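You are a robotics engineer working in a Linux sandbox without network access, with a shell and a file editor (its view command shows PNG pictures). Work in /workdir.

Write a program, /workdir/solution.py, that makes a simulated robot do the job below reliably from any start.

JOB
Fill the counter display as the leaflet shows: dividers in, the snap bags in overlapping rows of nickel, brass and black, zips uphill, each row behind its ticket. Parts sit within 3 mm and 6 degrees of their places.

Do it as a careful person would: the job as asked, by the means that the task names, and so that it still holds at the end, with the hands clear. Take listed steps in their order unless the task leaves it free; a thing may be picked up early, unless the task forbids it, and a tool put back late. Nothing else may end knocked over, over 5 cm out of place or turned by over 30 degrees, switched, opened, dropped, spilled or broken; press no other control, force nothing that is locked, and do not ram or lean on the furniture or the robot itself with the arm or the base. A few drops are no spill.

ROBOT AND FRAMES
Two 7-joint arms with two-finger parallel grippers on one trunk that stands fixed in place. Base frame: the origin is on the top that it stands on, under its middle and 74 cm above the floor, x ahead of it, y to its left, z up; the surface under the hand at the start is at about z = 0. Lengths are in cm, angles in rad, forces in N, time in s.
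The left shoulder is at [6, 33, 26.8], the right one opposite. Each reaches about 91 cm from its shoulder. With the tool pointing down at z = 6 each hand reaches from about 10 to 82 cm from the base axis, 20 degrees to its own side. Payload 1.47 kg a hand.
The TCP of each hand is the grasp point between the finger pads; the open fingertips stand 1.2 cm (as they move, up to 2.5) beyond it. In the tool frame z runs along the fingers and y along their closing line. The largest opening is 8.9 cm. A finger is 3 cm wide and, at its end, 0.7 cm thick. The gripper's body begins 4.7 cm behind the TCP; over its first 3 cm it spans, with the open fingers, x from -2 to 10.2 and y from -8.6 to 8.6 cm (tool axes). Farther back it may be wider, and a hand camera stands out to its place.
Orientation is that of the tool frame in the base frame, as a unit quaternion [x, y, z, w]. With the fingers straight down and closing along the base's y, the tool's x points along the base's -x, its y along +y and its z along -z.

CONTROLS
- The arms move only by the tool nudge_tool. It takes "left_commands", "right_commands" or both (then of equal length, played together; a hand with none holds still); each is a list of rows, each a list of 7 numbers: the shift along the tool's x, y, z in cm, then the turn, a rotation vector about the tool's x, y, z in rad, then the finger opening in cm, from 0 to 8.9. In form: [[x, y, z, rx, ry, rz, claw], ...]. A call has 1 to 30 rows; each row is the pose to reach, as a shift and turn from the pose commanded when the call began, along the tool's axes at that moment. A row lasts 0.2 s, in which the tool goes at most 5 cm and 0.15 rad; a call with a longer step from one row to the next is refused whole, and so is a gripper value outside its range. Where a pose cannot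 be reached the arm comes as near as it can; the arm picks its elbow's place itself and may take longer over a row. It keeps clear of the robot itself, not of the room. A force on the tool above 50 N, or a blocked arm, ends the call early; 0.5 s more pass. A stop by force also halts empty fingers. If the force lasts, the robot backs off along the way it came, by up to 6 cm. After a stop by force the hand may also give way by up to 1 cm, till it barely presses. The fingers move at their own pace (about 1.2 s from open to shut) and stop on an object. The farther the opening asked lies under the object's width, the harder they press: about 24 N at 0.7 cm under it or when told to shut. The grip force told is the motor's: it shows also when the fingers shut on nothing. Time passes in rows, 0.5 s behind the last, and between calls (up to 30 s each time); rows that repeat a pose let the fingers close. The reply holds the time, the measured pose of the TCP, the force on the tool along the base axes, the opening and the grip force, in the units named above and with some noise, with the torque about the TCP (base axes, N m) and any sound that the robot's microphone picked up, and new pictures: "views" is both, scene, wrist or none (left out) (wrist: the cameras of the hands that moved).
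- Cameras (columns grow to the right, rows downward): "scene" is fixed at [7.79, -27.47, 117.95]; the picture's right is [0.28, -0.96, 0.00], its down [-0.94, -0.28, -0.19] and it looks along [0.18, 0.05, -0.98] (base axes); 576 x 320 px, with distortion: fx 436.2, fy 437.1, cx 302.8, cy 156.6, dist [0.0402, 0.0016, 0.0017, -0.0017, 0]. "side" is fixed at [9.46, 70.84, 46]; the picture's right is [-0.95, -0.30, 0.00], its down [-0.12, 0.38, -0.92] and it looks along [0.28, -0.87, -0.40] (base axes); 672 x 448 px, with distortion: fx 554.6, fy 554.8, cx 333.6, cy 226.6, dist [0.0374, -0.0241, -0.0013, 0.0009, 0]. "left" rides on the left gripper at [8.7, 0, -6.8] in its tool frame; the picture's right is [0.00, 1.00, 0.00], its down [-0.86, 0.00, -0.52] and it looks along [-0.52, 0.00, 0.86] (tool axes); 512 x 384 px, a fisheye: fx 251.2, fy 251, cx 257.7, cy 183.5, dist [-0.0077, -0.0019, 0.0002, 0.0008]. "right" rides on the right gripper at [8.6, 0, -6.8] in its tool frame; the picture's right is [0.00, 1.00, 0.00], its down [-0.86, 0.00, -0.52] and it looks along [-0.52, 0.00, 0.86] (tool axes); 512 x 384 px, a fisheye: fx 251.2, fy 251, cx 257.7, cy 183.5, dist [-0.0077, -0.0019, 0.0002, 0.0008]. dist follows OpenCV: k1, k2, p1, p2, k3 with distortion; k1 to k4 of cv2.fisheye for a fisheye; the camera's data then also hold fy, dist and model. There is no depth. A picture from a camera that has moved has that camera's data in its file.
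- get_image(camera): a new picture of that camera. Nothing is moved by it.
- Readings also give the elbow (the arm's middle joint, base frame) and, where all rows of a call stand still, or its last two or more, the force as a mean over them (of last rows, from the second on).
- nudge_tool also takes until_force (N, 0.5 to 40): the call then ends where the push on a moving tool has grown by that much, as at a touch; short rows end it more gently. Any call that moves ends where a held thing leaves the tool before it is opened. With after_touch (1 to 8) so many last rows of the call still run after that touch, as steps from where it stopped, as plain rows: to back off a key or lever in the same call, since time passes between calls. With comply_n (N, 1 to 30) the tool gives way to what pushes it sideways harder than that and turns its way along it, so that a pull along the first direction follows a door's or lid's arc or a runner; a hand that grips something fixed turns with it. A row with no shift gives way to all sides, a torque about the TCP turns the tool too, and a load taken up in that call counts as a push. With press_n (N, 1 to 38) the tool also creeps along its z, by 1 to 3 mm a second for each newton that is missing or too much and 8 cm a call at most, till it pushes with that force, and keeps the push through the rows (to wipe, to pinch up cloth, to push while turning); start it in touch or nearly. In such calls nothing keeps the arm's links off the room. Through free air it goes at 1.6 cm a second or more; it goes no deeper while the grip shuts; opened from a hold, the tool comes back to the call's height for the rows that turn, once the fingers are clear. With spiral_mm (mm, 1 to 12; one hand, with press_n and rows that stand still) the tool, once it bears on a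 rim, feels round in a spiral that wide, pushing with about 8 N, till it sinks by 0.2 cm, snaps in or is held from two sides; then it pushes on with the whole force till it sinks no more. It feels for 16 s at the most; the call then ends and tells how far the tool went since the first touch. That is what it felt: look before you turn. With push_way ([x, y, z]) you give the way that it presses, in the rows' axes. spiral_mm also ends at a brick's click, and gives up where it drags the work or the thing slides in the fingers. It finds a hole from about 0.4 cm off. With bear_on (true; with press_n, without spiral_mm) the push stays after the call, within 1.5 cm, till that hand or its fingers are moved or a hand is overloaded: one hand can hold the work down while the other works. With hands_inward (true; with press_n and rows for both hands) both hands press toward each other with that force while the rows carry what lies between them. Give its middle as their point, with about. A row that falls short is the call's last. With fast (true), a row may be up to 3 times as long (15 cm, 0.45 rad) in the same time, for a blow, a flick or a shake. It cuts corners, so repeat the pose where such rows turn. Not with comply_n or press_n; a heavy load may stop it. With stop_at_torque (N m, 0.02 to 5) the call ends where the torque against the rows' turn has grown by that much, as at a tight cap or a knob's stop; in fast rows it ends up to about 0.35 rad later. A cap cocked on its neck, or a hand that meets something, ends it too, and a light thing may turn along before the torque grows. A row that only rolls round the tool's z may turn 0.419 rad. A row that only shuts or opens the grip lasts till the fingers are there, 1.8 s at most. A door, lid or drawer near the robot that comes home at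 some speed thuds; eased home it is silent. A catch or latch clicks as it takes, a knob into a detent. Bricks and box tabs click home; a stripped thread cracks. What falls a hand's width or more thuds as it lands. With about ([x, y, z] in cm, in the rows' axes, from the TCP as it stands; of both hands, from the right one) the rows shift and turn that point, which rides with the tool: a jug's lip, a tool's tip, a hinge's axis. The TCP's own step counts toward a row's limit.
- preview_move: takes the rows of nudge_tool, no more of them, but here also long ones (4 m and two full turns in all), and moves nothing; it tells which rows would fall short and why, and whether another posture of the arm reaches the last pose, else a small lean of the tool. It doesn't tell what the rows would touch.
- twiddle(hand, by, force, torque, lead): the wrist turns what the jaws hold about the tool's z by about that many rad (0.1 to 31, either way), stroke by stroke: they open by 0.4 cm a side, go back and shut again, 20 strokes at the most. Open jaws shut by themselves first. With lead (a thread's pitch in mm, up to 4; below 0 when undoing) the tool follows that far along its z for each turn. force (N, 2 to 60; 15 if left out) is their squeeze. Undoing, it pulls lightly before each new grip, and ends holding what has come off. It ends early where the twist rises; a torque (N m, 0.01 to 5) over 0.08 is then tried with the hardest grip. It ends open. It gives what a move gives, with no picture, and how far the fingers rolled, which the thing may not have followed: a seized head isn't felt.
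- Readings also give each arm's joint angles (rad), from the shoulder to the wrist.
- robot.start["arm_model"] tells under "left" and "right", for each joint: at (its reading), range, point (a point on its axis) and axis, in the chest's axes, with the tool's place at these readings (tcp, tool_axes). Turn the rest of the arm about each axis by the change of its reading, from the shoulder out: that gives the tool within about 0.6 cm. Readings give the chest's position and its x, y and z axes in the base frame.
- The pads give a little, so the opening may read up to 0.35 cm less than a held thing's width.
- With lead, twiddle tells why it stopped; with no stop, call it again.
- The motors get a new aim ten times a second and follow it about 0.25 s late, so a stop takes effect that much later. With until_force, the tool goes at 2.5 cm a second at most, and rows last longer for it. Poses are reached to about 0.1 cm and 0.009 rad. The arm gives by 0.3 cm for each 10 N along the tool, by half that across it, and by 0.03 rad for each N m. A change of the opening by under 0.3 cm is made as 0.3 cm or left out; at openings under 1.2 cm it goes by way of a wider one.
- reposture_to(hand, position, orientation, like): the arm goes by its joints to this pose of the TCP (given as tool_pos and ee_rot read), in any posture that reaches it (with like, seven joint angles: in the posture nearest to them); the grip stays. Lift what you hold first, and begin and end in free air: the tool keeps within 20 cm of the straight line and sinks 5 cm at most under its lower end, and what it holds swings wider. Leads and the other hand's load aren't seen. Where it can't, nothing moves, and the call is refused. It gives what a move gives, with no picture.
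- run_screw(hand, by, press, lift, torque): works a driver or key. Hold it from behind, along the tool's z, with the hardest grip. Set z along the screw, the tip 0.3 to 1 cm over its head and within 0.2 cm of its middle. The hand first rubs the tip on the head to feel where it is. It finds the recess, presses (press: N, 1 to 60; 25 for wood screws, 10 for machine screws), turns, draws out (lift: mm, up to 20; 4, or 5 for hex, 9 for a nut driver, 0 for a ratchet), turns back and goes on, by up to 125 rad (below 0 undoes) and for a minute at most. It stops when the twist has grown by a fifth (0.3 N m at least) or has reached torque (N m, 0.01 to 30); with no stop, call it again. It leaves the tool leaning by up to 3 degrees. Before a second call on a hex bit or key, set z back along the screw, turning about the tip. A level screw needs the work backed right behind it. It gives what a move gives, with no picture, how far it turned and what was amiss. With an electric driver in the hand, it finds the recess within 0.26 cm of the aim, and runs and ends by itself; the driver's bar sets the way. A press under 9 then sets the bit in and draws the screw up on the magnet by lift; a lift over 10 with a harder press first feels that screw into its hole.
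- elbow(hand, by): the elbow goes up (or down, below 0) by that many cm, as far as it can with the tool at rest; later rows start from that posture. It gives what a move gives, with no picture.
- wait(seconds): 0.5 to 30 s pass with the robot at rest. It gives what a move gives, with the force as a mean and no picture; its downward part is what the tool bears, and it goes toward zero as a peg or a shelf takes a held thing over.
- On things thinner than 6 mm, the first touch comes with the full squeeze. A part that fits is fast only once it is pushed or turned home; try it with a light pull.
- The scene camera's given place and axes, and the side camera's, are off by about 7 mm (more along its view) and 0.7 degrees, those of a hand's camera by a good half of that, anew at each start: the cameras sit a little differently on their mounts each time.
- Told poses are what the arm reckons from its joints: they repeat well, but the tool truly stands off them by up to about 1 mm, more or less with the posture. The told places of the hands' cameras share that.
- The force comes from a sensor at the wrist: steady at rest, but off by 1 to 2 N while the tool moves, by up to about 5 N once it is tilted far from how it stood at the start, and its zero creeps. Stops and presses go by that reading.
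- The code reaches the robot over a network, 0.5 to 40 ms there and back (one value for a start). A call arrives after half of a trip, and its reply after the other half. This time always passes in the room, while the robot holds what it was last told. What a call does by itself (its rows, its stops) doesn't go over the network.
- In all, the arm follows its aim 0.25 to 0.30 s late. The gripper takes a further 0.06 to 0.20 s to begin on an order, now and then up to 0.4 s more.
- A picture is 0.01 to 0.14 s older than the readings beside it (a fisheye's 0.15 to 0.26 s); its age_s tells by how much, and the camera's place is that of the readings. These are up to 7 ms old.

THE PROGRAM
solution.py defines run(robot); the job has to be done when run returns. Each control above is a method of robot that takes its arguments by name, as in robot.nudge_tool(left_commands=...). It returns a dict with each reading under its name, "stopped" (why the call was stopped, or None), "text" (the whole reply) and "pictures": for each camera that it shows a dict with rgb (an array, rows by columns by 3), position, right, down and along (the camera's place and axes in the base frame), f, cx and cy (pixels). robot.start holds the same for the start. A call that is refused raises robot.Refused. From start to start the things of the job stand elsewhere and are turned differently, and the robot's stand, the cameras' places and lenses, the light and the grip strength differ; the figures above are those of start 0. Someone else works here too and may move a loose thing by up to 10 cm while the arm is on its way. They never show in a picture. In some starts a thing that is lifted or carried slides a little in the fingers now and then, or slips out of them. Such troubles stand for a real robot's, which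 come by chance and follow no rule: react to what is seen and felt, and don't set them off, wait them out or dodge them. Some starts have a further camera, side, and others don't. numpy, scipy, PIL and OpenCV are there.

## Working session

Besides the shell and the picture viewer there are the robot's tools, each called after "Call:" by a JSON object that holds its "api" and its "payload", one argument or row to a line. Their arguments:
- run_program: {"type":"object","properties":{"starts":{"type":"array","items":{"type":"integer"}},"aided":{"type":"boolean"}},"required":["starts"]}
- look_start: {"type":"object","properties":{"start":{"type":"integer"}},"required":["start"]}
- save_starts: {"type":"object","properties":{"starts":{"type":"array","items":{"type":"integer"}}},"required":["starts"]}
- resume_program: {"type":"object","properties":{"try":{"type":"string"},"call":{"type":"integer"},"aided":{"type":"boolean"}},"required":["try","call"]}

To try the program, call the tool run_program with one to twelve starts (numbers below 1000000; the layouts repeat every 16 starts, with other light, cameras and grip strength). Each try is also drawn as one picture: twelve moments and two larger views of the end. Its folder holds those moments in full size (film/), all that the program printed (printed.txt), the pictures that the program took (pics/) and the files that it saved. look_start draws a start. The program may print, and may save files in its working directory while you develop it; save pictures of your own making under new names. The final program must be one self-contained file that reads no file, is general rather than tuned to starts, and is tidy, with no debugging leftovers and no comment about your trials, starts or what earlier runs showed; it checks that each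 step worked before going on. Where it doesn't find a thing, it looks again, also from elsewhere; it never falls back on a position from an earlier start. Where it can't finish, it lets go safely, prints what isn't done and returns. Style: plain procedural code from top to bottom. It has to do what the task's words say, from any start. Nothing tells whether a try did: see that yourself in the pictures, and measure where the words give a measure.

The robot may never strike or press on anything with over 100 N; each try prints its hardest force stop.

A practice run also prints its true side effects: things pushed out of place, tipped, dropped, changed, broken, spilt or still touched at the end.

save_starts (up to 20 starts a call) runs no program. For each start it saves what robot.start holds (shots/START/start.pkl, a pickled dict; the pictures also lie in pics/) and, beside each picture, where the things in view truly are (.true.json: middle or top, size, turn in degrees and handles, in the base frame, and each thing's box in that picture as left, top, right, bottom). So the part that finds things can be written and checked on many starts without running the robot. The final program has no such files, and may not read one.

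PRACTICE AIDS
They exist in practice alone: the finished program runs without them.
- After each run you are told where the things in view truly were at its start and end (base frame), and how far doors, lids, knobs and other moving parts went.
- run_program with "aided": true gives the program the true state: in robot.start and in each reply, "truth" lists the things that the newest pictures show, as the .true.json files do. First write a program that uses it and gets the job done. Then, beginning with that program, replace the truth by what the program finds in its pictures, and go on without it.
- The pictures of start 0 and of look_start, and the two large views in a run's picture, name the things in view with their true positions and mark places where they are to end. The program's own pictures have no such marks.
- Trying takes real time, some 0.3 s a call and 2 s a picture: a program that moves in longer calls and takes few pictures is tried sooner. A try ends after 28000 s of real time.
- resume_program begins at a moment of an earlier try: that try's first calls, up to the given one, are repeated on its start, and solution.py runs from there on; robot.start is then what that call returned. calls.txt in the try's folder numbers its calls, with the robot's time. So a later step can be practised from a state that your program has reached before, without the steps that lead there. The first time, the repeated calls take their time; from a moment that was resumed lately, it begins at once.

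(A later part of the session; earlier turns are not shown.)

```bash
cd /workdir; sed -n 1,400p dev/p5_job.py
```

```text
# ---------------------------------------------------------------- looking around

SWEEP = ((0, 0), (4, 28), (4, -28), (-14, 36), (-14, -36), (18, -34), (18, 30), (-16, 0))
ZONE = 52.0
HOVER = 7.5
MOST_FAILURES = 16


def look_any(st, target, distance, headings=None, pitch=-0.45):
    return (look(st, st['main'], target, distance, headings, pitch)
            or look(st, other(st['main']), target, distance, headings, pitch))


def sweep(st, distance, offsets):
    """Pictures of the table around the display."""
    views = [look_any(st, st['display'][0] + [*offset, 0], distance) for offset in offsets]
    return [view for view in views if view]


def find_display(st):
    """Find the display roughly with the fixed camera, then exactly from above. Returns that view."""
    for attempt in range(3):
        scene = make_view(st['robot'].get_image(camera='scene')['pictures']['scene'])
        found = search([scene], DISPLAY_PATTERN, flat_pose(40, 0, 0), (40, 100), 0.7, degrees(0, 175, 5), (), 2, 15)
        places = [pose[0] for score, pose in found if score > 0.15]
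        if attempt == 2:
            places += [np.array([32.0, y, 0]) for y in (0, -25, 25, -50, 50, -75, 75)]
        for place in places:
            st['main'] = min(HANDS, key=lambda h: apart(place, st['arms'][h]['base']))
            view = look(st, st['main'], place, 42)
            pose = view and spot_display(st, view, place)
            if pose:
                st['display'] = level(pose)
                return view
        take_over(st, HANDS[attempt % 2])
        park(st, HANDS[attempt % 2])
    raise Setback('the display is nowhere to be seen')


def calibrate_hand(st, hand):
    """Picture the display from all sides, to learn how a hand's camera sits on its mount."""
    sightings = []
    for quarter in range(4):
        headings = yaw_of(st['display'][1]) + quarter * np.pi / 2 + np.array([-0.4, 0.4])
        view = look(st, hand, st['display'][0] + 2 * Z, 25, headings, -0.1)
        pose = view and spot_display(st, view, st['display'][0])
        if pose:
            sightings = [s for s in sightings if apart(s[1][0], pose[0]) < 1.5] + [(view, pose)]
            st['display'] = level(pose)
    if len(sightings) < 2:
        st['hands'] = [other(hand)]
        raise Setback(f"the {hand} hand's camera can't make out the display")
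    calibrate(st, hand, sightings)
    note('calibrated', hand, len(sightings), st['mount'][hand], st['display'][0], np.degrees(yaw_of(st['display'][1])))  #dbg
    st['calibrated'].append(hand)
    return [view for view, _ in sightings]


def survey(st):
    """Map the table from high up, then calibrate the camera of the hand that is nearer to the display.

    Whatever lies beyond the mapped zone counts as tall."""
    for hand in HANDS:
        rise(st, hand, HIGH)
    views = [find_display(st), *sweep(st, 44, SWEEP[1:3])]
    beyond = flat_pose(65, st['display'][0][1], 0)
    for score, rough in search(views, LEAFLET_PATTERN, beyond, (20, 40), 0.7, degrees(-150, -30, 3)):
        note('leaflet %.2f' % score, rough[0], np.degrees(yaw_of(rough[1])))  #dbg
        if score > 0.55:
            exact = search(views, LEAFLET_PATTERN, rough, 2, 0.25, degrees(-4, 4, 1))[0][1]
            st['tall'].append(placed(exact, LEAFLET))
    st['tall'] += [solid(corners((20, 100), beyond[0][1] + side * np.array([ZONE + 3, 160]), (0, 28))) for side in (-1, 1)]
    st['surveyed'] = True
    views += calibrate_hand(st, st['main'])
    st['views'] = [remount(view, st['mount'][view['hand']]) for view in views]


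def is_loose(st, pose, views):
    """Whether a place lies on the open table, near the display and with bare wood around it."""
    local = apply(invert(st['display']), pose[0])
    wood = np.concatenate([values_at(view, WOOD, apply(pose, outline(4.6, 4.6, 0.3, 1.0))) for view in views])
    return ((abs(local[0]) > 13 or abs(local[1]) > 12) and abs(pose[0][1] - st['display'][0][1]) < ZONE
            and clearance(pose[0] + Z, tall_solids(st)) > 0.3 and (wood > 0.5).sum() > 0.4 * np.isfinite(wood).sum())


def candidates(st, part, views, centre, reach, count):
    """Places on the open table that look like the part, as (score, pose), the best first."""
    found = search(views, part['pattern'], flat_pose(*centre[:2], 0), reach, 0.2, part['yaws'], tall_solids(st), count)
    found = [(score - 0.3 * wrong_finish(part, views, pose), pose) for score, pose in found if is_loose(st, pose, views)]
    return sorted([f for f in found if f[0] > 0.42], key=lambda f: -f[0])


def guesses(st, part):
    """Likely places of a part: from the first pictures of the table, then from new ones."""
    taken = [placed(pose, kind['solid']) for kind, pose in st['emptied']]
    found = [f for f in candidates(st, part, st['views'], st['display'][0], (36, ZONE), 24)
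             if clearance(f[1][0] + Z, taken) > 0.8]
    note('guesses', part['name'], ['%.2f (%.0f,%.0f)' % (s, *p[0][:2]) for s, p in found[:5]])  #dbg
    yield from [level(pose) for kind, pose in st['emptied'] if kind['kind'] == part['kind'] == 'ticket'][-1:]
    found = [(score - 0.12 * (clearance(pose[0] + Z, st['stand'][:2]) < 13), pose)
             for score, pose in found[:3] if score > 0.7 * found[0][0]]
    yield from [pose for _, pose in sorted(found, key=lambda f: -f[0])]
    for name, place in st['falls'][::-1]:
        if name == part['name']:
            for st['dropped'] in (place, level(shifted(place, (st['display'][0] - place[0]) / 2)), level(st['display'])):
                yield st['dropped']
    for offset in SWEEP:
        for view in sweep(st, 34, [offset]):
            found = candidates(st, part, [view], view['camera'][0], 26, 12)
            note('sweep', offset, ['%.2f (%.0f,%.0f)' % (s, *p[0][:2]) for s, p in found[:5]])  #dbg
            yield from [pose for _, pose in found[:2]]


def refine(part, view, rough, edges):
    """A standing or lying part's exact pose near a rough one, or None if it isn't there."""
    if part['kind'] == 'bag':
        score, pose = fit_pile(view, part, rough, 0.9, 12)
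        note('  pile %.2f' % score, pose[0], truth_error(part, pose))  #dbg
        return pose if score > 0.18 else None
    pose, share, count = fit([view], rough, part[edges], (6, 4, 2), (0.5, 0.5, 0.03, 0.002, 0.002, 0.05))
    note('  plate %.2f %d' % (share, count), pose[0], truth_error(part, pose))  #dbg
    least_share, least_count = (0.55, 3) if edges == 'top edges' else (0.7, 6)
    return chain(rough, level(chain(invert(rough), pose))) if share >= least_share and count >= least_count else None


def recognise(st, part, view, near):
    """The exact pose of such a part in a picture, near the given place if there are several, or None."""
    for _, rough in sorted(candidates(st, part, [view], near, 16, 10), key=lambda f: apart(f[1][0], near) / 40 - f[0])[:3]:
        rough = search([view], part['pattern'], rough, 0.6, 0.1, degrees(-6, 6, 1.5))[0][1]
        pose = refine(part, view, rough, 'edges')
        if pose and not wrong_finish(part, [view], pose):
            return pose
    return None


def inspect(st, part, guess):
    """Look closely at a likely place. Returns the part's pose, with a bag's zip toward +y, or None."""
    distance, pitch, slants = part['look']
    used = []
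    for _ in range(4):
        headings = [yaw_of(guess[1]) + half + slant for half in (0, np.pi) for slant in slants]
        headings = [h for h in headings if all(abs(wrap(h - u)) > 0.15 for u in used)]
        view = look_any(st, guess[0] + 2 * Z, distance, headings, pitch) or look_any(st, guess[0] + Z, distance + 7)
        pose = view and recognise(st, part, view, guess[0])
        if pose is None:
            return None
        if apart(pose[0], guess[0]) < 4 and abs(wrap(yaw_of(pose[1]) - yaw_of(guess[1]), np.pi)) < 0.5:
            if part['kind'] != 'bag':
                return pose
            ahead, behind = flap(view, pose), flap(view, turned(pose, np.pi))
            note('  flap %.3f %.3f shine %.2f' % (ahead, behind, shine([view], pose, PILE_INSIDE, outline(3.1, 3.7, 1.0, 0.8), 70)))  #dbg
            if max(ahead, behind) > 0.012 and max(ahead, behind) > 2.5 * min(ahead, behind):
                return pose if ahead > behind else turned(pose, np.pi)
            used.append(np.arctan2(-view['tool'][1][1, 0], -view['tool'][1][0, 0]))
        guess = pose
    return None


def track_display(st, view, blockers=(), trust=1.0):
    """Bring the display's pose up to date from a picture. Returns whether the picture showed it."""
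    pose, share = fit_display(st, view, level(st['display']), (7, 4, 2), FLAT, blockers)
    if share < 0.65:
        pose = spot_display(st, view, st['display'][0], blockers)
    note('  display %.2f' % share, pose and pose[0], pose and np.degrees(yaw_of(pose[1])).round(2))  #dbg
    if pose is None:
        return False
    change = pose[0] - st['display'][0]
    st['display'] = shifted(pose, (trust - 1) * change) if np.linalg.norm(change) < 0.3 else pose
    return True


def bare(view, pose):
    """What share of the table under and around a bag at this pose is bare in the picture."""
    wood = values_at(view, WOOD, apply(pose, corners(np.r_[-4.5:4.5:10j], np.r_[-4:6:11j], (0.9,))))
    return np.nan_to_num(wood, nan=0.7).mean()


# ---------------------------------------------------------------- picking and placing

def reach_for(st, hand, pose, gap, floor):
    """Postures in which the hand can come straight down to the pose with its camera above the floor's height."""
    refused = [hand == h and np.linalg.norm(pose[0] - p[0]) < 1.5 and np.linalg.norm(rotvec(pose[1].T @ p[1])) < 0.12
               for h, p in st['refused']]
    if any(refused) or apply(pose, [10.2, 0, -5.9])[2] < floor:
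        return []
    return postures(st, hand, [shifted(pose, HOVER * Z), pose], gap)


def choose(st, part, source, targets, hands=None):
    """The easiest way to take a part to one of the targets, as (hand, grip, postures at the source, target)."""
    best, least = None, np.inf
    ways = [(penalty + 3 * (hand != st['main']), hand, grip)
            for hand in hands or st['hands'] for penalty, grip in part['grips']]
    for penalty, hand, grip in sorted(ways, key=lambda w: w[0]):
        if penalty > least:
            break
        picks = reach_for(st, hand, chain(source, grip), part['open'], part['camera floor'])
        for extra, target in targets:
            if not picks or penalty + picks[0][0] + extra > least:
                continue
            puts = reach_for(st, hand, chain(chain(st['display'], target), grip), part['release'], 5.3)
            for pick, put in ((a, b) for a in picks for b in puts):
                cost = penalty + extra + pick[0] + put[0] + effort(pick[1], put[1])
                if cost < least:
                    best, least = (hand, grip, [(p[0] + (p is not pick), p[1]) for p in picks], target), cost
    return best


def approach(st, hand, pose, options, aside=0):
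    """Bring the hand over a pose that it can come down to. A pose that the robot won't take isn't chosen again."""
    if not (travel(st, hand, shifted(pose, HOVER * Z + aside), options) and can_slide(st, hand, pose)):
        st['refused'].append((hand, pose))
        raise Setback(f"the {hand} hand can't get there")


def lower(st, hand, goal, force):
    """Go down gently till something firm is in the way. Returns how far the hand stays above the goal."""
    short = np.inf
    for _ in range(4):
        arrived = slide(st, hand, goal, 0.4, until_force=force)
        before, short = short, st['aim'][hand][0][2] - goal[0][2]
        note('  lower short %.2f' % short, st['now'][hand + '_contact_force']) if not arrived else 0  #dbg
        if arrived or short < 0.3 or before - short < 0.25:
            break
    return short


def bear(st, hand, gaps, **pressing):
    """Let the hand press on what is under it, for one row at each of the finger openings."""
    reply = st['robot'].nudge_tool(**{hand + '_commands': [[0, 0, 0, 0, 0, 0, gap] for gap in gaps]}, **pressing)
    note('  spiral' if 'spiral_mm' in pressing else '  bear', pose_now({'now': reply}, hand)[0] - pose_now(st, hand)[0], reply['time_s'] - st['now']['time_s'])  #dbg
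    st['gap'][hand] = gaps[-1]
    settle(st, hand, reply, pose_now({'now': reply}, hand))


def let_go(st, hand, gap):
    """Open the fingers and draw the hand up."""
    st['load'] = None
    set_gap(st, hand, gap)
    rise(st, hand, st['aim'][hand][0][2] + HOVER + 1, 1.5)


def held_pose(part, view, hold):
    """A plate's pose in the hand as the picture shows it; it may have slid down."""
    expected = chain(view['tool'], hold)
    for sag in (2.0, 0.02):
        pose, share, count = fit([view], expected, part['held edges'], (9, 5, 3, 2), (0.4, 0.1, sag, 0.003, 0.003, 0.02))
        if -1.8 < pose[0][2] - expected[0][2] < -0.4:
            break
    note('  held %.2f %d' % (share, count), chain(invert(expected), pose)[0], np.degrees(rotvec(chain(invert(expected), pose)[1])), view['gap'], 'TRUE', truth_held(part, expected))  #dbg
    note('  end', measure(view, pose, DIVIDER_ENDS, 2, ())[3]) if part['kind'] == 'divider' else 0  #dbg
    if part['kind'] == 'divider' and part['failures'] < 2:
        if share < 0.45 or (measure(view, pose, DIVIDER_ENDS, 2, ())[3] < 0.06).any():
            raise Setback("the divider doesn't sit straight in the fingers")
    return chain(invert(view['tool']), pose) if share >= 0.6 else hold


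def grasp(st, part, hand):
    """Shut the fingers. Returns whether they hold something as thick as the part."""
    return part['widths'][0] < set_gap(st, hand, part['shut']) < part['widths'][1]


def take_up(st, part, hand, points, back):
    """Take note of the load in a hand, and of the tool's pose at which it can be put back."""
    gap = gap_now(st, hand)
    st['load'], st['dropped'] = {**part, 'from': back, 'points': points, 'least gap': gap - min(0.3, gap / 2)}, None


def lift(st, hand):
    here = st['aim'][hand]
    slide(st, hand, shifted(here, 1.5 * Z), 0.5)
    rise(st, hand, here[0][2] + HOVER + 0.5)


def pick(st, part, source, plan):
    """Grasp and lift a part, every other time with the fingers less wide. Returns its pose in the hand."""
    hand, grip, options, _ = plan
    opening = part['release'] + 0.3 if part['failures'] % 2 else part['open']
    take_over(st, hand)
    set_gap(st, hand, opening)
    approach(st, hand, chain(source, grip), options)
    seen = refine(part, snap(st, hand), source, 'top edges')
    if seen and apart(seen[0], source[0]) < 0.85:
        shift, rot = chain(invert(source), seen if hand in st['calibrated'] else source)
        source = chain(source, (shift * part['seen from above'], rot if part['kind'] == 'divider' else np.eye(3)))
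    elif part['failures'] < 2:
        raise Setback(f"the {part['name']} is no longer where it was")
    at, hold = chain(source, grip), invert(grip)
    if source[1][2, 2] < 0.99:
        lower(st, hand, shifted(at, 3 * source[1][:, 2]), 5)
    if lower(st, hand, at, 5) > 0.6 or not grasp(st, part, hand):
        note('  missed', gap_now(st, hand))  #dbg
        let_go(st, hand, opening)
        raise Setback(f"the fingers missed the {part['name']}")
    note('  gripped', gap_now(st, hand), st['now'][hand + '_grip_force'], st['now'][hand + '_contact_force'])  #dbg
    st['emptied'].append((part, source))
    take_up(st, part, hand, apply(hold, part['points']), at)
    lift(st, hand)
    return hold


def hover(st, part, hand, hold, target, heights=()):
    """Hold a part over its target and picture both, then from the lower heights. Returns the tool's pose at the target."""
    heights, at = list(heights), chain(chain(st['display'], target), invert(hold))
    for round_number in range(len(heights) + 4):
        over, here = shifted(at, st['display'][1] @ [0, part['aside'], 0]), st['aim'][hand]
        if clearance(apply(over, hand_points(0.0)), st['stand']) < 0.5:
            over = at
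        if apart(over[0], here[0]) > 1.8 or np.linalg.norm(rotvec(at[1].T @ here[1])) > 0.1:
            rise(st, hand, at[0][2] + HOVER)
            approach(st, hand, at, reach_for(st, hand, at, part['release'], 0), over[0] - at[0])
        elif heights:
            slide(st, hand, shifted(over, heights.pop(0) * Z), 1.5)
        elif round_number:
            return at
        view = snap(st, hand)
        seen = hold if part['kind'] == 'bag' else held_pose(part, view, hold)
        load = placed(chain(view['tool'], seen), part['solid'])
        if not track_display(st, view, [load], 0.5 if part['kind'] == 'bag' else 1.0):
            raise Setback('the display is out of sight')
        seat = apply(st['display'], target[0]), level(st['display'])[1] @ target[1]
        at = chain(seat, invert(seen))
    raise Setback('the display keeps moving')


def press_home(st, part, hand, target):
    """Let go of a plate and press on its top with one fingertip. Returns how far it stands too high."""
    here = st['aim'][hand]
    tips = apply(here, hand_points(0.0))[:, 2].min()
    if tips < WALL_Z:
        slide(st, hand, shifted(here, (WALL_Z - tips) * Z), 0.3)
    aside = 0.35 * here[1][:, 1] * np.sign(here[1][:, 1] @ (here[0] - st['arms'][hand]['base']))
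    top = shifted(here, (target[0][2] + part['top'] - tips) * Z)
    st['load'] = None
    set_gap(st, hand, part['release'])
    rise(st, hand, top[0][2] + 1.6, 1.0)
    set_gap(st, hand, 0.0)
    slide(st, hand, shifted(top, aside + 0.9 * Z), 0.4)
    high = lower(st, hand, shifted(top, aside - 0.8 * Z), 4) - 0.8
    note('  stands high by %.2f' % high)  #dbg
    slide(st, hand, shifted(top, (2.0 + max(high, 0)) * Z), 1.0)
    if high < -0.45:
        st['dropped'] = flat_pose(*here[0][:2], 0)
        raise Setback(f"the {part['name']} has fallen over")
    return high


def insert(st, part, hand, hold, target):
    """Lower a plate into its slot, a little to one side after another if it catches."""
    for shift in part['tries']:
        at = hover(st, part, hand, hold, chain(target, ([*shift, 0], np.eye(3))), [part['way in'][0][1]])
        *way, seat = [shifted(at, st['display'][1] @ [0, back, height]) for back, height in part['way in']]
        if all(lower(st, hand, goal, 3.5) < 0.4 for goal in way[1:]):
            if lower(st, hand, seat, 3.5) > part['allowed'] and part['kind'] == 'ticket':
                bear(st, hand, [part['shut']] * 2, press_n=6, spiral_mm=5, push_way=(-at[1][2]).tolist())
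            held, load = st['aim'][hand], st['load']
            if held[0][2] - seat[0][2] < part['allowed']:
                if press_home(st, part, hand, target) < 0.35:
                    return
                set_gap(st, hand, part['release'])
                lower(st, hand, held, 4)
                set_gap(st, hand, part['shut'])
                st['load'] = load
        note('  insert failed', shift)  #dbg
        rise(st, hand, way[0][0][2], 0.5)
    raise Setback(f"the {part['name']} won't go into its slot")


def deliver(st, part, hand, hold, target):
    if part['kind'] == 'bag':
        at = hover(st, part, hand, hold, target)
        if not slide(st, hand, shifted(at, 4 * Z), 1.5) or lower(st, hand, at, 4) > 1.5:
            raise Setback(f"something is in the way of the {part['name']}")
        let_go(st, hand, part['release'])
    else:
        insert(st, part, hand, hold, target)
        rise(st, hand, st['aim'][hand][0][2] + HOVER - 2)


def set_down(st, hand, pose):
    """Put the load down with the tool at the pose or, if the hand can't get there, right below it."""
    load = st['load']
    rise(st, hand, pose[0][2] + HOVER)
    if not travel(st, hand, shifted(pose, HOVER * Z), reach_for(st, hand, pose, load['release'], 0)):
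        pose = shifted(st['aim'][hand], (pose[0][2] - st['aim'][hand][0][2]) * Z)
    lower(st, hand, pose, 4)
    let_go(st, hand, load['release'])
    return level(pose)


def put_back(st):
    """Put the load, if there is one, back where it came from."""
    try:
        if st['load']:
            st['dropped'] = set_down(st, st['working'], st['load']['from'])
    except Setback:
        pass


def relay(st, part, source, targets):
```

```bash
cd /workdir; sed -n 401,800p dev/p5_job.py; cat dev/dbg.py
```

```text
    """Carry a bag to a bare place from which it can be taken to a target. Returns its new pose, or None."""
    places = [pose for kind, pose in st['emptied'] if kind['kind'] == 'bag' and apart(pose[0], source[0]) > 9]
    for place in sorted(places, key=lambda p: apart(p[0], source[0])):
        ends = [(0, chain(invert(st['display']), pose)) for pose in (place, turned(place, np.pi))
                if choose(st, part, pose, targets)]
        plan = choose(st, part, source, ends, HANDS)
        view = plan and look_any(st, place[0], 22)
        if view and bare(view, place) > 0.93:
            hold, place = pick(st, part, source, plan), chain(st['display'], plan[3])
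            note('  relay to', place[0])  #dbg
            set_down(st, plan[0], chain(place, invert(hold)))
            return place
    return None


def drag(st, source, height, goals):
    """Draw a lying part, with the fingertips on it, to the first goal within reach. Returns that goal, or None."""
    presses = [grip_on(heading, pitch, (0, 0, height), 2.42) for pitch in (0, 0.12, 0.3, -0.3)
               for heading in np.arange(8) * np.pi / 4]
    for goal, hand in ((goal, hand) for goal in goals for hand in (st['main'], other(st['main']))):
        for press in presses:
            at = chain(source, press)
            options = postures(st, hand, [shifted(at, HOVER * Z), at, chain(goal, press)], 0.0)
            if options:
                take_over(st, hand)
                set_gap(st, hand, 0.0)
                if travel(st, hand, shifted(at, HOVER * Z), options):
                    lower(st, hand, shifted(at, -0.6 * Z), 3)
                    note('  drag', goal[0] - source[0], st['aim'][hand][0] - at[0], st['now'][hand + '_contact_force'])  #dbg
                    slide(st, hand, shifted(st['aim'][hand], goal[0] - source[0]), 0.3, press_n=6)
                    note('  dragged', pose_now(st, hand)[0] - at[0], st['now'][hand + '_contact_force'])  #dbg
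                    st['aim'][hand] = pose_now(st, hand)
                    let_go(st, hand, 0.0)
                    return level(goal)
    return None


def bag_goals(st, part, source, targets):
    """Places near a bag where there is room to grasp it, the best first."""
    goals = [shifted(source, length * way) for length in (4, 6.5) for way in RING]
    goals.sort(key=lambda goal: -bare(st['view'], goal) - 0.05 * min(clearance(goal[0] + Z, tall_solids(st)), 9))
    return [goal for goal in goals[:12] if choose(st, part, goal, targets)][:5] or goals[:2]


# ---------------------------------------------------------------- things that have fallen

def find_bag(st, part, place):
    """The pose of a bag that lies near a place, on the table or on top of something, or None."""
    shape, top = part['fallen'], look_any(st, place, 30)
    seated = [apply(st['display'], spot[0]) for kind, spot in st['done']
              if kind['kind'] == 'bag' and COLOUR[kind['finish']] == COLOUR[part['finish']]]
    found = top and search([top], shape['pattern'], flat_pose(*place[:2], 0, 2), 16, 0.2, part['yaws'], tall_solids(st), 8)
    found = [(score - apart(pose[0], place) / 50, pose) for score, pose in found or []
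             if score > 0.4 and all(apart(pose[0], spot) > 3.2 for spot in seated)]
    note('  stray?', ['%.2f (%.0f,%.0f)' % (s, *p[0][:2]) for s, p in found])  #dbg
    for _, rough in sorted(found, key=lambda f: -f[0])[:3]:
        views = [look_any(st, rough[0], 21, yaw_of(rough[1]) + side * np.pi / 2 + np.array([0, -0.4, 0.4]), -0.1)
                 for side in (-1, 1)]
        views = [top] + [view for view in views if view]
        score, pose = max((search(views, shape['pattern'], shifted(rough, height * Z), 2, 0.1, degrees(-9, 9, 3))[0]
                           for height in np.arange(-1.8, 4.5, 0.4)), key=lambda f: f[0])
        note('  stray level %.2f' % score, pose[0], np.degrees(yaw_of(pose[1])).round(), truth_list(part))  #dbg
        if score > 0.4:
            return pose
    return None


def all_round(st, place):
    """Slanting pictures of a place from four sides."""
    views = []
    for hand in (st['main'], other(st['main'])):
        if len(views) < 3:
            sides = [look(st, hand, place + 2 * Z, 25, side * np.pi / 2 + np.array([0, -0.4, 0.4]), 0.0) for side in range(4)]
            views += [view for view in sides if view]
    return views


def find_plate(st, part, place):
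    """The pose of a plate that has fallen near a place, whichever way it lies or stands, or None."""
    seated = [placed(chain(st['display'], spot), kind['solid']) for kind, spot in st['done'] if kind['kind'] != 'bag']
    for _ in range(2):
        views = st['around'] = all_round(st, place * [1, 1, 0])
        roughs = views and search_space(views, part['fallen']['pattern'], place, st['dice'], tall_solids(st) + seated)
        fits = [fit_plate(part, views, rough) for rough in roughs[:8]]
        fits = [(sure - apart(pose[0], place) / 60, pose) for sure, pose in fits
                if sure > 0.55 and clearance(pose[0], seated) > 0]
        if not fits:
            return None
        pose = max(fits, key=lambda f: f[0])[1]
        note('  fallen', pose[0], 'up', pose[1][:, 1], 'normal', pose[1][:, 2], truth_list(part))  #dbg
        if apart(pose[0], place) < 8:
            break
        place = pose[0]
    return shifted(level(pose), 0.12 * Z) if pose[0][2] < 0.33 and pose[1][2, 2] > 0.98 else pose


def clutter(st, points):
    """From 0 to 1, how much there is on the table at the points, by the two pictures that show it barest."""
    return 1 - np.sort(np.nan_to_num([values_at(view, BARE, points) for view in st['around']]), 0)[-2:].mean(0)


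def finger_places(part, at):
    """Where the open fingers come down beside a fallen part."""
    span = part['fallen']['span']
    aside = span / 2 + np.array([0.6, 1.0, 1.4])
    return apply(at, corners(np.linspace(-1.4, 1.4, 5), np.r_[-aside, aside], (fingertip(span) - 0.6,)))


def plate_goals(st, part, pose):
    """Places near a lying plate that have bare table on the way and beside its edges, the best first."""
    points, _, weights = part['fallen']['pattern']
    body = apply(pose, points[weights > 0]) * [1, 1, 0]
    own = [solid((body + np.r_[0.2 * RING - Z, 0.2 * RING + Z][:, None]).reshape(-1, 3))]
    fingers = np.array([finger_places(part, chain(pose, grip)) for _, grip in part['fallen']['pinches']]) * [1, 1, 0]

    def cost(shift):
        swept, beside = (np.where(distances(p[..., None, :], own)[0] < 0.5, 0.25, clutter(st, p))
                         for p in (body + np.linspace(shift / 5, shift, 5)[:, None], fingers + shift))
        downhill = np.clip(2 * pose[1][:, 2] @ shift / np.linalg.norm(shift), -0.5, 0.3)
        return 2 * swept.mean() + beside.mean(1).min() + np.linalg.norm(shift) / 40 - downhill

    shifts = sorted((length * way for length in (2, 3.5, 5, 7) for way in RING), key=cost)
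    note('  goals', ['%s %.2f' % (s[:2], cost(s)) for s in shifts[:3]])  #dbg
    return [flat_pose(*(pose[0] + shift)[:2], 0, pose[0][2]) for shift in shifts[:4]]


def in_display(st, place):
    return (np.abs(apply(invert(st['display']), place)[:2]) < (12.6, 11.4)).all()


def pinches(st, part, pose):
    """Ways to pinch a fallen part with nothing else between the fingers, as (hand, grip, tool's pose, postures)."""
    span = part['fallen']['span']
    swept = corners(np.linspace(-1.5, 1.5, 7), np.linspace(-span / 2 - 1.5, span / 2 + 1.5, 40), (fingertip(span),))
    walls = [placed(st['display'], wall) for wall in DISPLAY_SOLIDS[1:5]]
    walls += [placed(chain(st['display'], spot), kind['solid']) for kind, spot in st['done'] if kind['kind'] != 'bag']
    ways = []
    for penalty, grip in part['fallen']['pinches']:
        at = chain(pose, grip)
        crowded = 0 if part['kind'] == 'bag' or in_display(st, at[0]) else clutter(st, finger_places(part, at)).mean()
        while clearance(apply(at, swept), walls) < 0.05:
            at, penalty = shifted(at, 0.1 * Z), penalty + 0.6
        for hand in HANDS if crowded < 0.25 + 0.02 * part['failures'] else ():
            options = reach_for(st, hand, at, span + 1.4, 5.6)
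            if options:
                cost = penalty + 8 * crowded + options[0][0] + 2 * (hand != st['main'])
                ways.append((cost + part['failures'] * st['dice'].random() / 2, hand, grip, at, options))
    return [way[1:] for way in sorted(ways, key=lambda w: w[0])]


def pinch(st, part, pose, hand, at, options):
    """Take hold of a fallen part by two opposite edges and lift it. Returns the tool's pose in the part's frame."""
    span = part['fallen']['span']
    take_over(st, hand)
    set_gap(st, hand, span + 1.2)
    approach(st, hand, at, options)
    short = lower(st, hand, at, 4)
    if 0.05 < short < 1.6 and part['kind'] != 'bag':
        bear(st, hand, [span + 1.2] * 4 + [span - 0.5] * 6, press_n=5)
    if short > 1.6 or set_gap(st, hand, span - 0.5) < span - part['fallen']['give']:
        note('  pinch missed %.2f' % short, gap_now(st, hand), st['now'][hand + '_contact_force'])  #dbg
        let_go(st, hand, span + 1.2)
        part['missed'] = True
        raise Setback(f"the fingers missed the {part['name']}")
    note('  pinched %.2f' % short, gap_now(st, hand), st['now'][hand + '_grip_force'], st['now'][hand + '_contact_force'])  #dbg
    grip = chain(invert(pose), st['aim'][hand])
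    take_up(st, {**part, 'release': span + 1.0}, hand, apply(invert(grip), part['fallen']['pattern'][0]), st['aim'][hand])
    lift(st, hand)
    return grip


def backed(pose):
    return chain(pose, (-9 * Z, np.eye(3)))


def plan_meeting(st, part, giver, grip, targets):
    """Where the hands can meet with a plate between them, as (the giver's pose, the other hand's plan, its pose)."""
    best, least = None, np.inf
    for x, y, yaw in ((x, y, yaw) for x in (32, 40, 25) for y in (0, -10, 10) for yaw in (0, -0.5, 0.5)):
        plate = np.array([x, y, 16.0]), turn(Z, yaw + np.pi * (giver == 'left')) @ turn(X, np.pi / 4)
        offer, upright = chain(plate, grip), chain(plate, part['fallen']['upright'])
        gives = postures(st, giver, [backed(offer), offer], part['fallen']['span'] + 1.4)
        plan = gives and gives[0][0] < least and choose(st, part, upright, targets, [other(giver)])
        takes = plan and postures(st, plan[0], [backed(chain(upright, plan[1])), chain(upright, plan[1])], 4.0)
        if takes and gives[0][0] + takes[0][0] < least:
            best, least = (offer, plan, chain(upright, plan[1])), gives[0][0] + takes[0][0]
        if least < 1:
            break
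    return best


def beside_other(st, hand, move):
    """Make a move of one hand while the other stays where it is."""
    joints = joints_now(st, other(hand))
    tool, pivots, _ = forward(st['arms'][other(hand)], joints)
    st['tall'].append(solid(np.r_[apply(tool, hand_points(gap_now(st, other(hand)))), pivots[3:] + 5 * Z, pivots[3:] - 5 * Z]))
    st['working'], index = hand, len(st['tall']) - 1
    done = move()
    del st['tall'][index]
    return done


def hand_over(st, part, giver, offer, plan, take):
    """Pass a plate that is pinched by its edges to the other hand, which takes it by its faces."""
    taker, load = plan[0], st['load']
    if not travel(st, giver, offer, postures(st, giver, [offer, backed(offer)], gap_now(st, giver))):
        raise Setback(f"the {giver} hand can't get there")
    st['load'], st['dropped'] = None, flat_pose(*offer[0][:2], 0)
    set_gap(st, taker, 4.0)
    options = postures(st, taker, [backed(take), take], 4.0)
    near = beside_other(st, taker, lambda: travel(st, taker, backed(take), options))
    taken = near and slide(st, taker, take, 0.8) and grasp(st, part, taker)
    note('  hand-over', near, taken, gap_now(st, taker), st['now'][taker + '_contact_force'], truth_snap(st, taker, part))  #dbg
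    keeper, leaver = (taker, giver) if taken else (giver, taker)
    set_gap(st, leaver, load['release'] if taken else 4.0)
    if near:
        slide(st, leaver, backed(st['aim'][leaver]), 1.5)
    beside_other(st, leaver, lambda: park(st, leaver))
    st['working'] = keeper
    if not taken:
        st['load'] = load
        raise Setback(f"the {taker} hand can't take the {part['name']} over")
    homes = [pose for kind, pose in st['emptied'] if kind['name'] == part['name']] or [chain(st['display'], plan[3])]
    take_up(st, part, taker, apply(invert(plan[1]), part['points']), chain(homes[0], plan[1]))


def stand_up(st, part, pose, targets):
    """Bring a lying plate to one of the targets, by way of both hands, or else draw it to where there is more room.

    Returns that target, or None."""
    ready = pose[1][2, 2] > 0.8 and (in_display(st, pose[0]) or not part['missed'])
    for giver, grip, at, options in pinches(st, part, pose) if ready else ():
        meeting = other(giver) in st['hands'] and plan_meeting(st, part, giver, grip, targets)
        if meeting:
            offer, plan, take = meeting
            taker = plan[0]
            if taker not in st['calibrated']:
                calibrate_hand(st, taker)
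            depth = (pinch(st, part, pose, giver, at, options)[0] - grip[0]) @ grip[1][:, 2]
            hand_over(st, part, giver, chain(offer, (depth * Z, np.eye(3))), plan, take)
            deliver(st, part, taker, invert(plan[1]), plan[3])
            return plan[3]
    goal = drag(st, flat_pose(*pose[0][:2], 0, pose[0][2]), 0.15, plate_goals(st, part, pose))
    st['dropped'], part['missed'] = goal or st['dropped'], False
    return None


def take_back(st, part, pose):
    """Lift a bag off whatever it has fallen on and lay it where a bag has been. Returns its new pose."""
    places = [turned(place, half) for kind, place in st['emptied'][::-1] if kind['kind'] == 'bag' for half in (0, np.pi)]
    for hand, _, at, options in pinches(st, part, pose):
        for place in places:
            back = chain(shifted(place, Z), chain(invert(pose), at))
            if apart(place[0], pose[0]) > 8 and reach_for(st, hand, back, 6.2, 5.6):
                pinch(st, part, pose, hand, at, options)
                set_down(st, hand, back)
                return place
    raise Setback(f"the fallen {part['name']} is out of reach")


# ---------------------------------------------------------------- the job

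def sits_right(st, part, spot):
    """Whether a bag has come to rest on its spot. A plate has been felt to be home."""
    view = snap(st, st['working'])
    track_display(st, view, trust=0.5)
    expected = chain(st['display'], spot)
    if part['kind'] != 'bag':
        note('  seated TRUE', truth_in_display(part, spot))  #dbg
        return True
    score, pose = fit_pile(view, part, expected, 1.2, 14)
    shift, rot = chain(invert(expected), pose)
    note('  misfit %.2f' % score, shift, np.degrees(rotvec(rot)), 'TRUE', truth_in_display(part, spot))  #dbg
    return score > 0.25 and abs(shift[0]) < 0.65 and abs(shift[1] - 0.35) < 0.8 and abs(yaw_of(rot)) < 0.22


def bring(st, part, source, plan):
    if plan[0] not in st['calibrated']:
        calibrate_hand(st, plan[0])
    note(part['name'], 'at', source[0], 'plan', plan[0], plan[1][1][:, 2], plan[2][0][1])  #dbg
    deliver(st, part, plan[0], pick(st, part, source, plan), plan[3])
    return plan[3]


def attempt_bag(st, part, targets):
    """Take a bag one step on from where it is thought to be. Returns the target that it is now on, or None."""
    fallen = st['dropped'] and find_bag(st, part, st['dropped'][0])
    if fallen and fallen[0][2] > 1.5:
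        st['dropped'] = level(fallen)
        part['near'] = take_back(st, part, fallen)
        return None
    st['dropped'] = None
    source = part['near'] = inspect(st, part, level(fallen or part['near']))
    plan = source and choose(st, part, source, targets)
    if plan and part['failures'] % 4 != 3:
        return bring(st, part, source, plan)
    if source:
        part['near'] = ((not plan and relay(st, part, source, targets))
                        or drag(st, source, 1.7, bag_goals(st, part, source, targets)))
    return None


def attempt_plate(st, part, targets):
    """Take a divider or ticket one step on from where it is thought to be. Returns the target that it is now on, or None."""
    source = None if st['dropped'] else inspect(st, part, part['near'])
    if not source:
        fallen = find_plate(st, part, (st['dropped'] or part['near'])[0])
        if fallen and fallen[1][2, 1] < 0.66:
            st['dropped'] = level(fallen)
            return stand_up(st, part, fallen, targets)
        source = fallen and chain(fallen, part['fallen']['upright'])
        in_slot = source[0][2] < 0.6 and source[1][2, 2] > 0.98 if source else st['dropped']
        source = (in_slot and inspect(st, part, level(source or part['near']))) or source
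    if source and part['kind'] == 'ticket' and source[1][:, 1] @ source[0] < 0:
        source = turned(source, np.pi)
    plan = source and choose(st, part, source, targets)
    part['near'] = st['dropped'] = plan and level(source)
    return plan and bring(st, part, source, plan)


def fill(st, part, spots):
    """Fetch a part and put it on one of the spots, given as (cost, pose in the display's frame)."""
    targets = [(cost, chain(spot, (part['lead'] * Y, np.eye(3)))) for cost, spot in spots]
    attempt = attempt_bag if part['kind'] == 'bag' else attempt_plate
    part['failures'], part['missed'], st['dropped'] = 0, False, None
    for guess in guesses(st, part):
        part['near'], limit = guess, min(part['failures'] + 10, MOST_FAILURES)
        while part['near'] and part['failures'] < limit:
            try:
                target = attempt(st, part, targets)
                if target:
                    spot = chain(target, (-part['lead'] * Y, np.eye(3)))
                    if sits_right(st, part, spot):
                        st['done'].append((part, spot))
                        return
                    st['dropped'] = level(chain(st['display'], spot))
            except Setback as reason:
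                note('SETBACK', reason)  #dbg
                if 'slipped' in str(reason): after_slip(st, part)  #dbg
                put_back(st)
            part['failures'] += bool(part['near'])
        if part['failures'] == MOST_FAILURES:
            break
    raise Setback(f"no {part['name']} can be found and brought to its place")


def bag_spot(finish, tier):
    rot = turn(X, SLOPE)
    return np.array([LANE_X[finish], RAMP_Y[tier], FLOOR_Z]) + rot @ [0, 3.5, 0.12], rot


def begin(robot):
    start = robot.start
    st = {'robot': robot, 'now': start, 'arms': {h: read_arm(start, h) for h in HANDS}, 'tall': [], 'done': [],
          'display': None, 'hands': HANDS, 'refused': [], 'emptied': [], 'falls': [], 'calibrated': [], 'surveyed': False, 'working': None, 'load': None, 'dropped': None,
          'gap': dict.fromkeys(HANDS, 8.9), 'mount': {h: np.zeros(6) for h in HANDS}, 'dice': np.random.default_rng(0)}
    st['aim'] = {h: pose_now(st, h) for h in HANDS}
    st['lens'] = {h: chain(invert(st['aim'][h]), make_view(start['pictures'][h])['told']) for h in HANDS}
    st['stand'] = stand_solids(st)
    return st


def divider_spots(st):
    free = [x for x in (-SLOT_X, SLOT_X) if all(abs(spot[0][0] - x) > 1 for _, spot in st['done'])]
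    return [(0, flat_pose(x, 0.9, yaw, 0.2)) for x in free for yaw in (np.pi / 2, -np.pi / 2)]


def ticket_spots(finish):
    return [(4 * half, flat_pose(LANE_X[finish], POCKET_Y, half * np.pi, 0.2)) for half in (0, 1)]


def run(robot):
    st = begin(robot)
    watch(st)  #dbg
    try:
        survey(st)
        for _ in range(2):
            fill(st, divider(), divider_spots(st))
        for tier in (2, 1, 0):
            for finish in FINISHES:
                fill(st, bag(finish, tier), [(0, bag_spot(finish, tier))])
        for finish in ('brass', 'black', 'nickel'):
            fill(st, ticket(finish), ticket_spots(finish))
        park(st, st['working'])
    except Setback as reason:
        print('Not finished:', reason)
    finally:  #dbg
        finish_log(st)  #dbg




import pickle, time
np.set_printoptions(suppress=True, linewidth=220, precision=2, floatmode='fixed')
LOG = []; TR = {'last': [], 'all': {}, 'st': None}; OUT = []
def note(*a):
    st = TR['st']
    OUT.append('[%d|%.0f] ' % (len(LOG) - 1, st['now']['time_s'] if st else 0) + ' '.join(str(x) for x in a))
    open('notes.txt', 'a').write(OUT[-1] + '\n')
def truth_pose(t):
    return flat_pose(*t['centre'][:2], np.radians(t['yaw']), t['centre'][2])
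def _match(part):
    key = {'divider': 'row divider', 'bag': '%s snap bag' % part['finish'], 'ticket': '%s ticket' % part['finish']}[part['kind']]
    return [t for t in TR['last'] if t['name'] == key]
def truth_error(part, pose):
    T = _match(part)
    if not T: return ''
    t = min(T, key=lambda t: apart(t['centre'], pose[0])); P = truth_pose(t)
    if part['kind'] == 'divider': P = turned(P, np.pi / 2)
    d = chain(invert(P), pose)
    return 'err %s %.1f' % (d[0][:2], np.degrees(wrap(yaw_of(d[1]), np.pi)))
def truth_in_display(part, spot):
    T = _match(part); D = [t for t in TR['last'] if t['name'] == 'counter display']
    if not T or not D: return ''
    D = level(truth_pose(D[0]))
    if abs(wrap(yaw_of(D[1]) - yaw_of(TR['st']['display'][1]))) < 0.02: D = flat_pose(*D[0][:2], yaw_of(TR['st']['display'][1]))
    t = min(T, key=lambda t: apart(apply(invert(D), t['centre']), spot[0])); d = chain(invert(D), truth_pose(t))
    return '%s yaw %.0f tilt %s' % (d[0], np.degrees(yaw_of(d[1])), t['tilt'])
def truth_held(part, expected):
    T = _match(part)
    if not T: return ''
    mid = apply(expected, {'divider': [0, 0, 2.7], 'ticket': [0, 0, 2.2], 'bag': [0, 1.0, 0.9]}[part['kind']])
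    t = min(T, key=lambda t: np.linalg.norm(np.array(t['centre']) - mid))
    return '%s tilt %s' % ((np.array(t['centre']) - mid) @ expected[1], t['tilt'])
def watch(st):
    TR['st'] = st; robot = st['robot']; TR['t0'] = time.time()
    def wrapm(name):
        f = getattr(robot, name)
        def g(**k):
            try: r = f(**k)
            except robot.Refused as e:
                note('REFUSED', name, str(e)[:60], joints_now(st, k['hand']) if 'hand' in k else '', np.array(k.get('like', [])), np.array(k.get('position', []))); raise
            if r.get('stopped') and 'as was asked' not in r['stopped']: note('STOP', name, r['stopped'][:200])
            for l in r.get('text', '').split('\n'):
                if ('short' in l and name != 'preview_move') or 'sound' in l.lower() or 'hear' in l.lower(): note('TEXT', l[:200])
            if name == 'get_image' and 'truth' in r: TR['last'] = r['truth']
            return r
        setattr(robot, name, g)
    for n in ('nudge_tool', 'reposture_to', 'get_image', 'wait', 'preview_move'): wrapm(n)
_snap = snap
def snap(st, hand):
    v = _snap(st, hand)
    LOG.append(dict(view={k: x for k, x in v.items()}, truth=TR['last'], told_tool=pose_now(st, hand), t=st['now']['time_s'], joints=joints_now(st, hand), display=st.get('display')))
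    return v
def finish_log(st):
    keep = {k: v for k, v in st.items() if k not in ('robot', 'now', 'views', 'view')}
    pickle.dump(LOG, open('log.pkl', 'wb')); pickle.dump(keep, open('st.pkl', 'wb'))
    print('real %.0f s, %d pictures, %d done' % (time.time() - TR['t0'], len(LOG), len(st['done'])))
def after_slip(st, part):
    hand = st['working']
    note('SLIP', part['name'], 'tool', pose_now(st, hand)[0], 'lifts', len(st['emptied']))
    st['robot'].wait(seconds=1.0)
    for cam in ('scene', hand):
        r = st['robot'].get_image(camera=cam)
        note('   after', cam, [(t['name'], t['centre'], t['yaw'], t['tilt']) for t in r.get('truth', []) if part['name'].split()[-1] in t['name'] and (part['finish'] or '') in t['name']])
def restore(robot, run, done, hand='right', gap=0.0, emptied=None):
    st = pickle.load(open('/workdir/runs/%s/st.pkl' % run, 'rb')); L = pickle.load(open('/workdir/runs/%s/log.pkl' % run, 'rb'))
    fresh = lambda p: divider() if p['kind'] == 'divider' else ticket(p['finish']) if p['kind'] == 'ticket' else bag(p['finish'])
    st.update(robot=robot, now=robot.start, load=None, refused=[], falls=[], working=hand, done=[(fresh(p), s) for p, s in st['done'][:done]],
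              emptied=[(fresh(p), s) for p, s in st['emptied'][:done if emptied is None else emptied]])
    st['aim'] = {h: pose_now(st, h) for h in HANDS}; st['gap'][hand] = gap; st['stand'] = stand_solids(st)
    st['display'] = [e for e in L if e['t'] <= robot.start['time_s'] + 6][-1]['display']
    st['views'] = [remount({k: v for k, v in e['view'].items() if k != 'layers'}, st['mount'][e['view']['hand']]) for e in L[:7]]
    watch(st)
    return st
def truth_list(part):
    return [(t['centre'], t['yaw'], t['tilt']) for t in _match(part)]
def truth_snap(st, hand, part):
    st['robot'].get_image(camera=hand)
    return truth_list(part)
```

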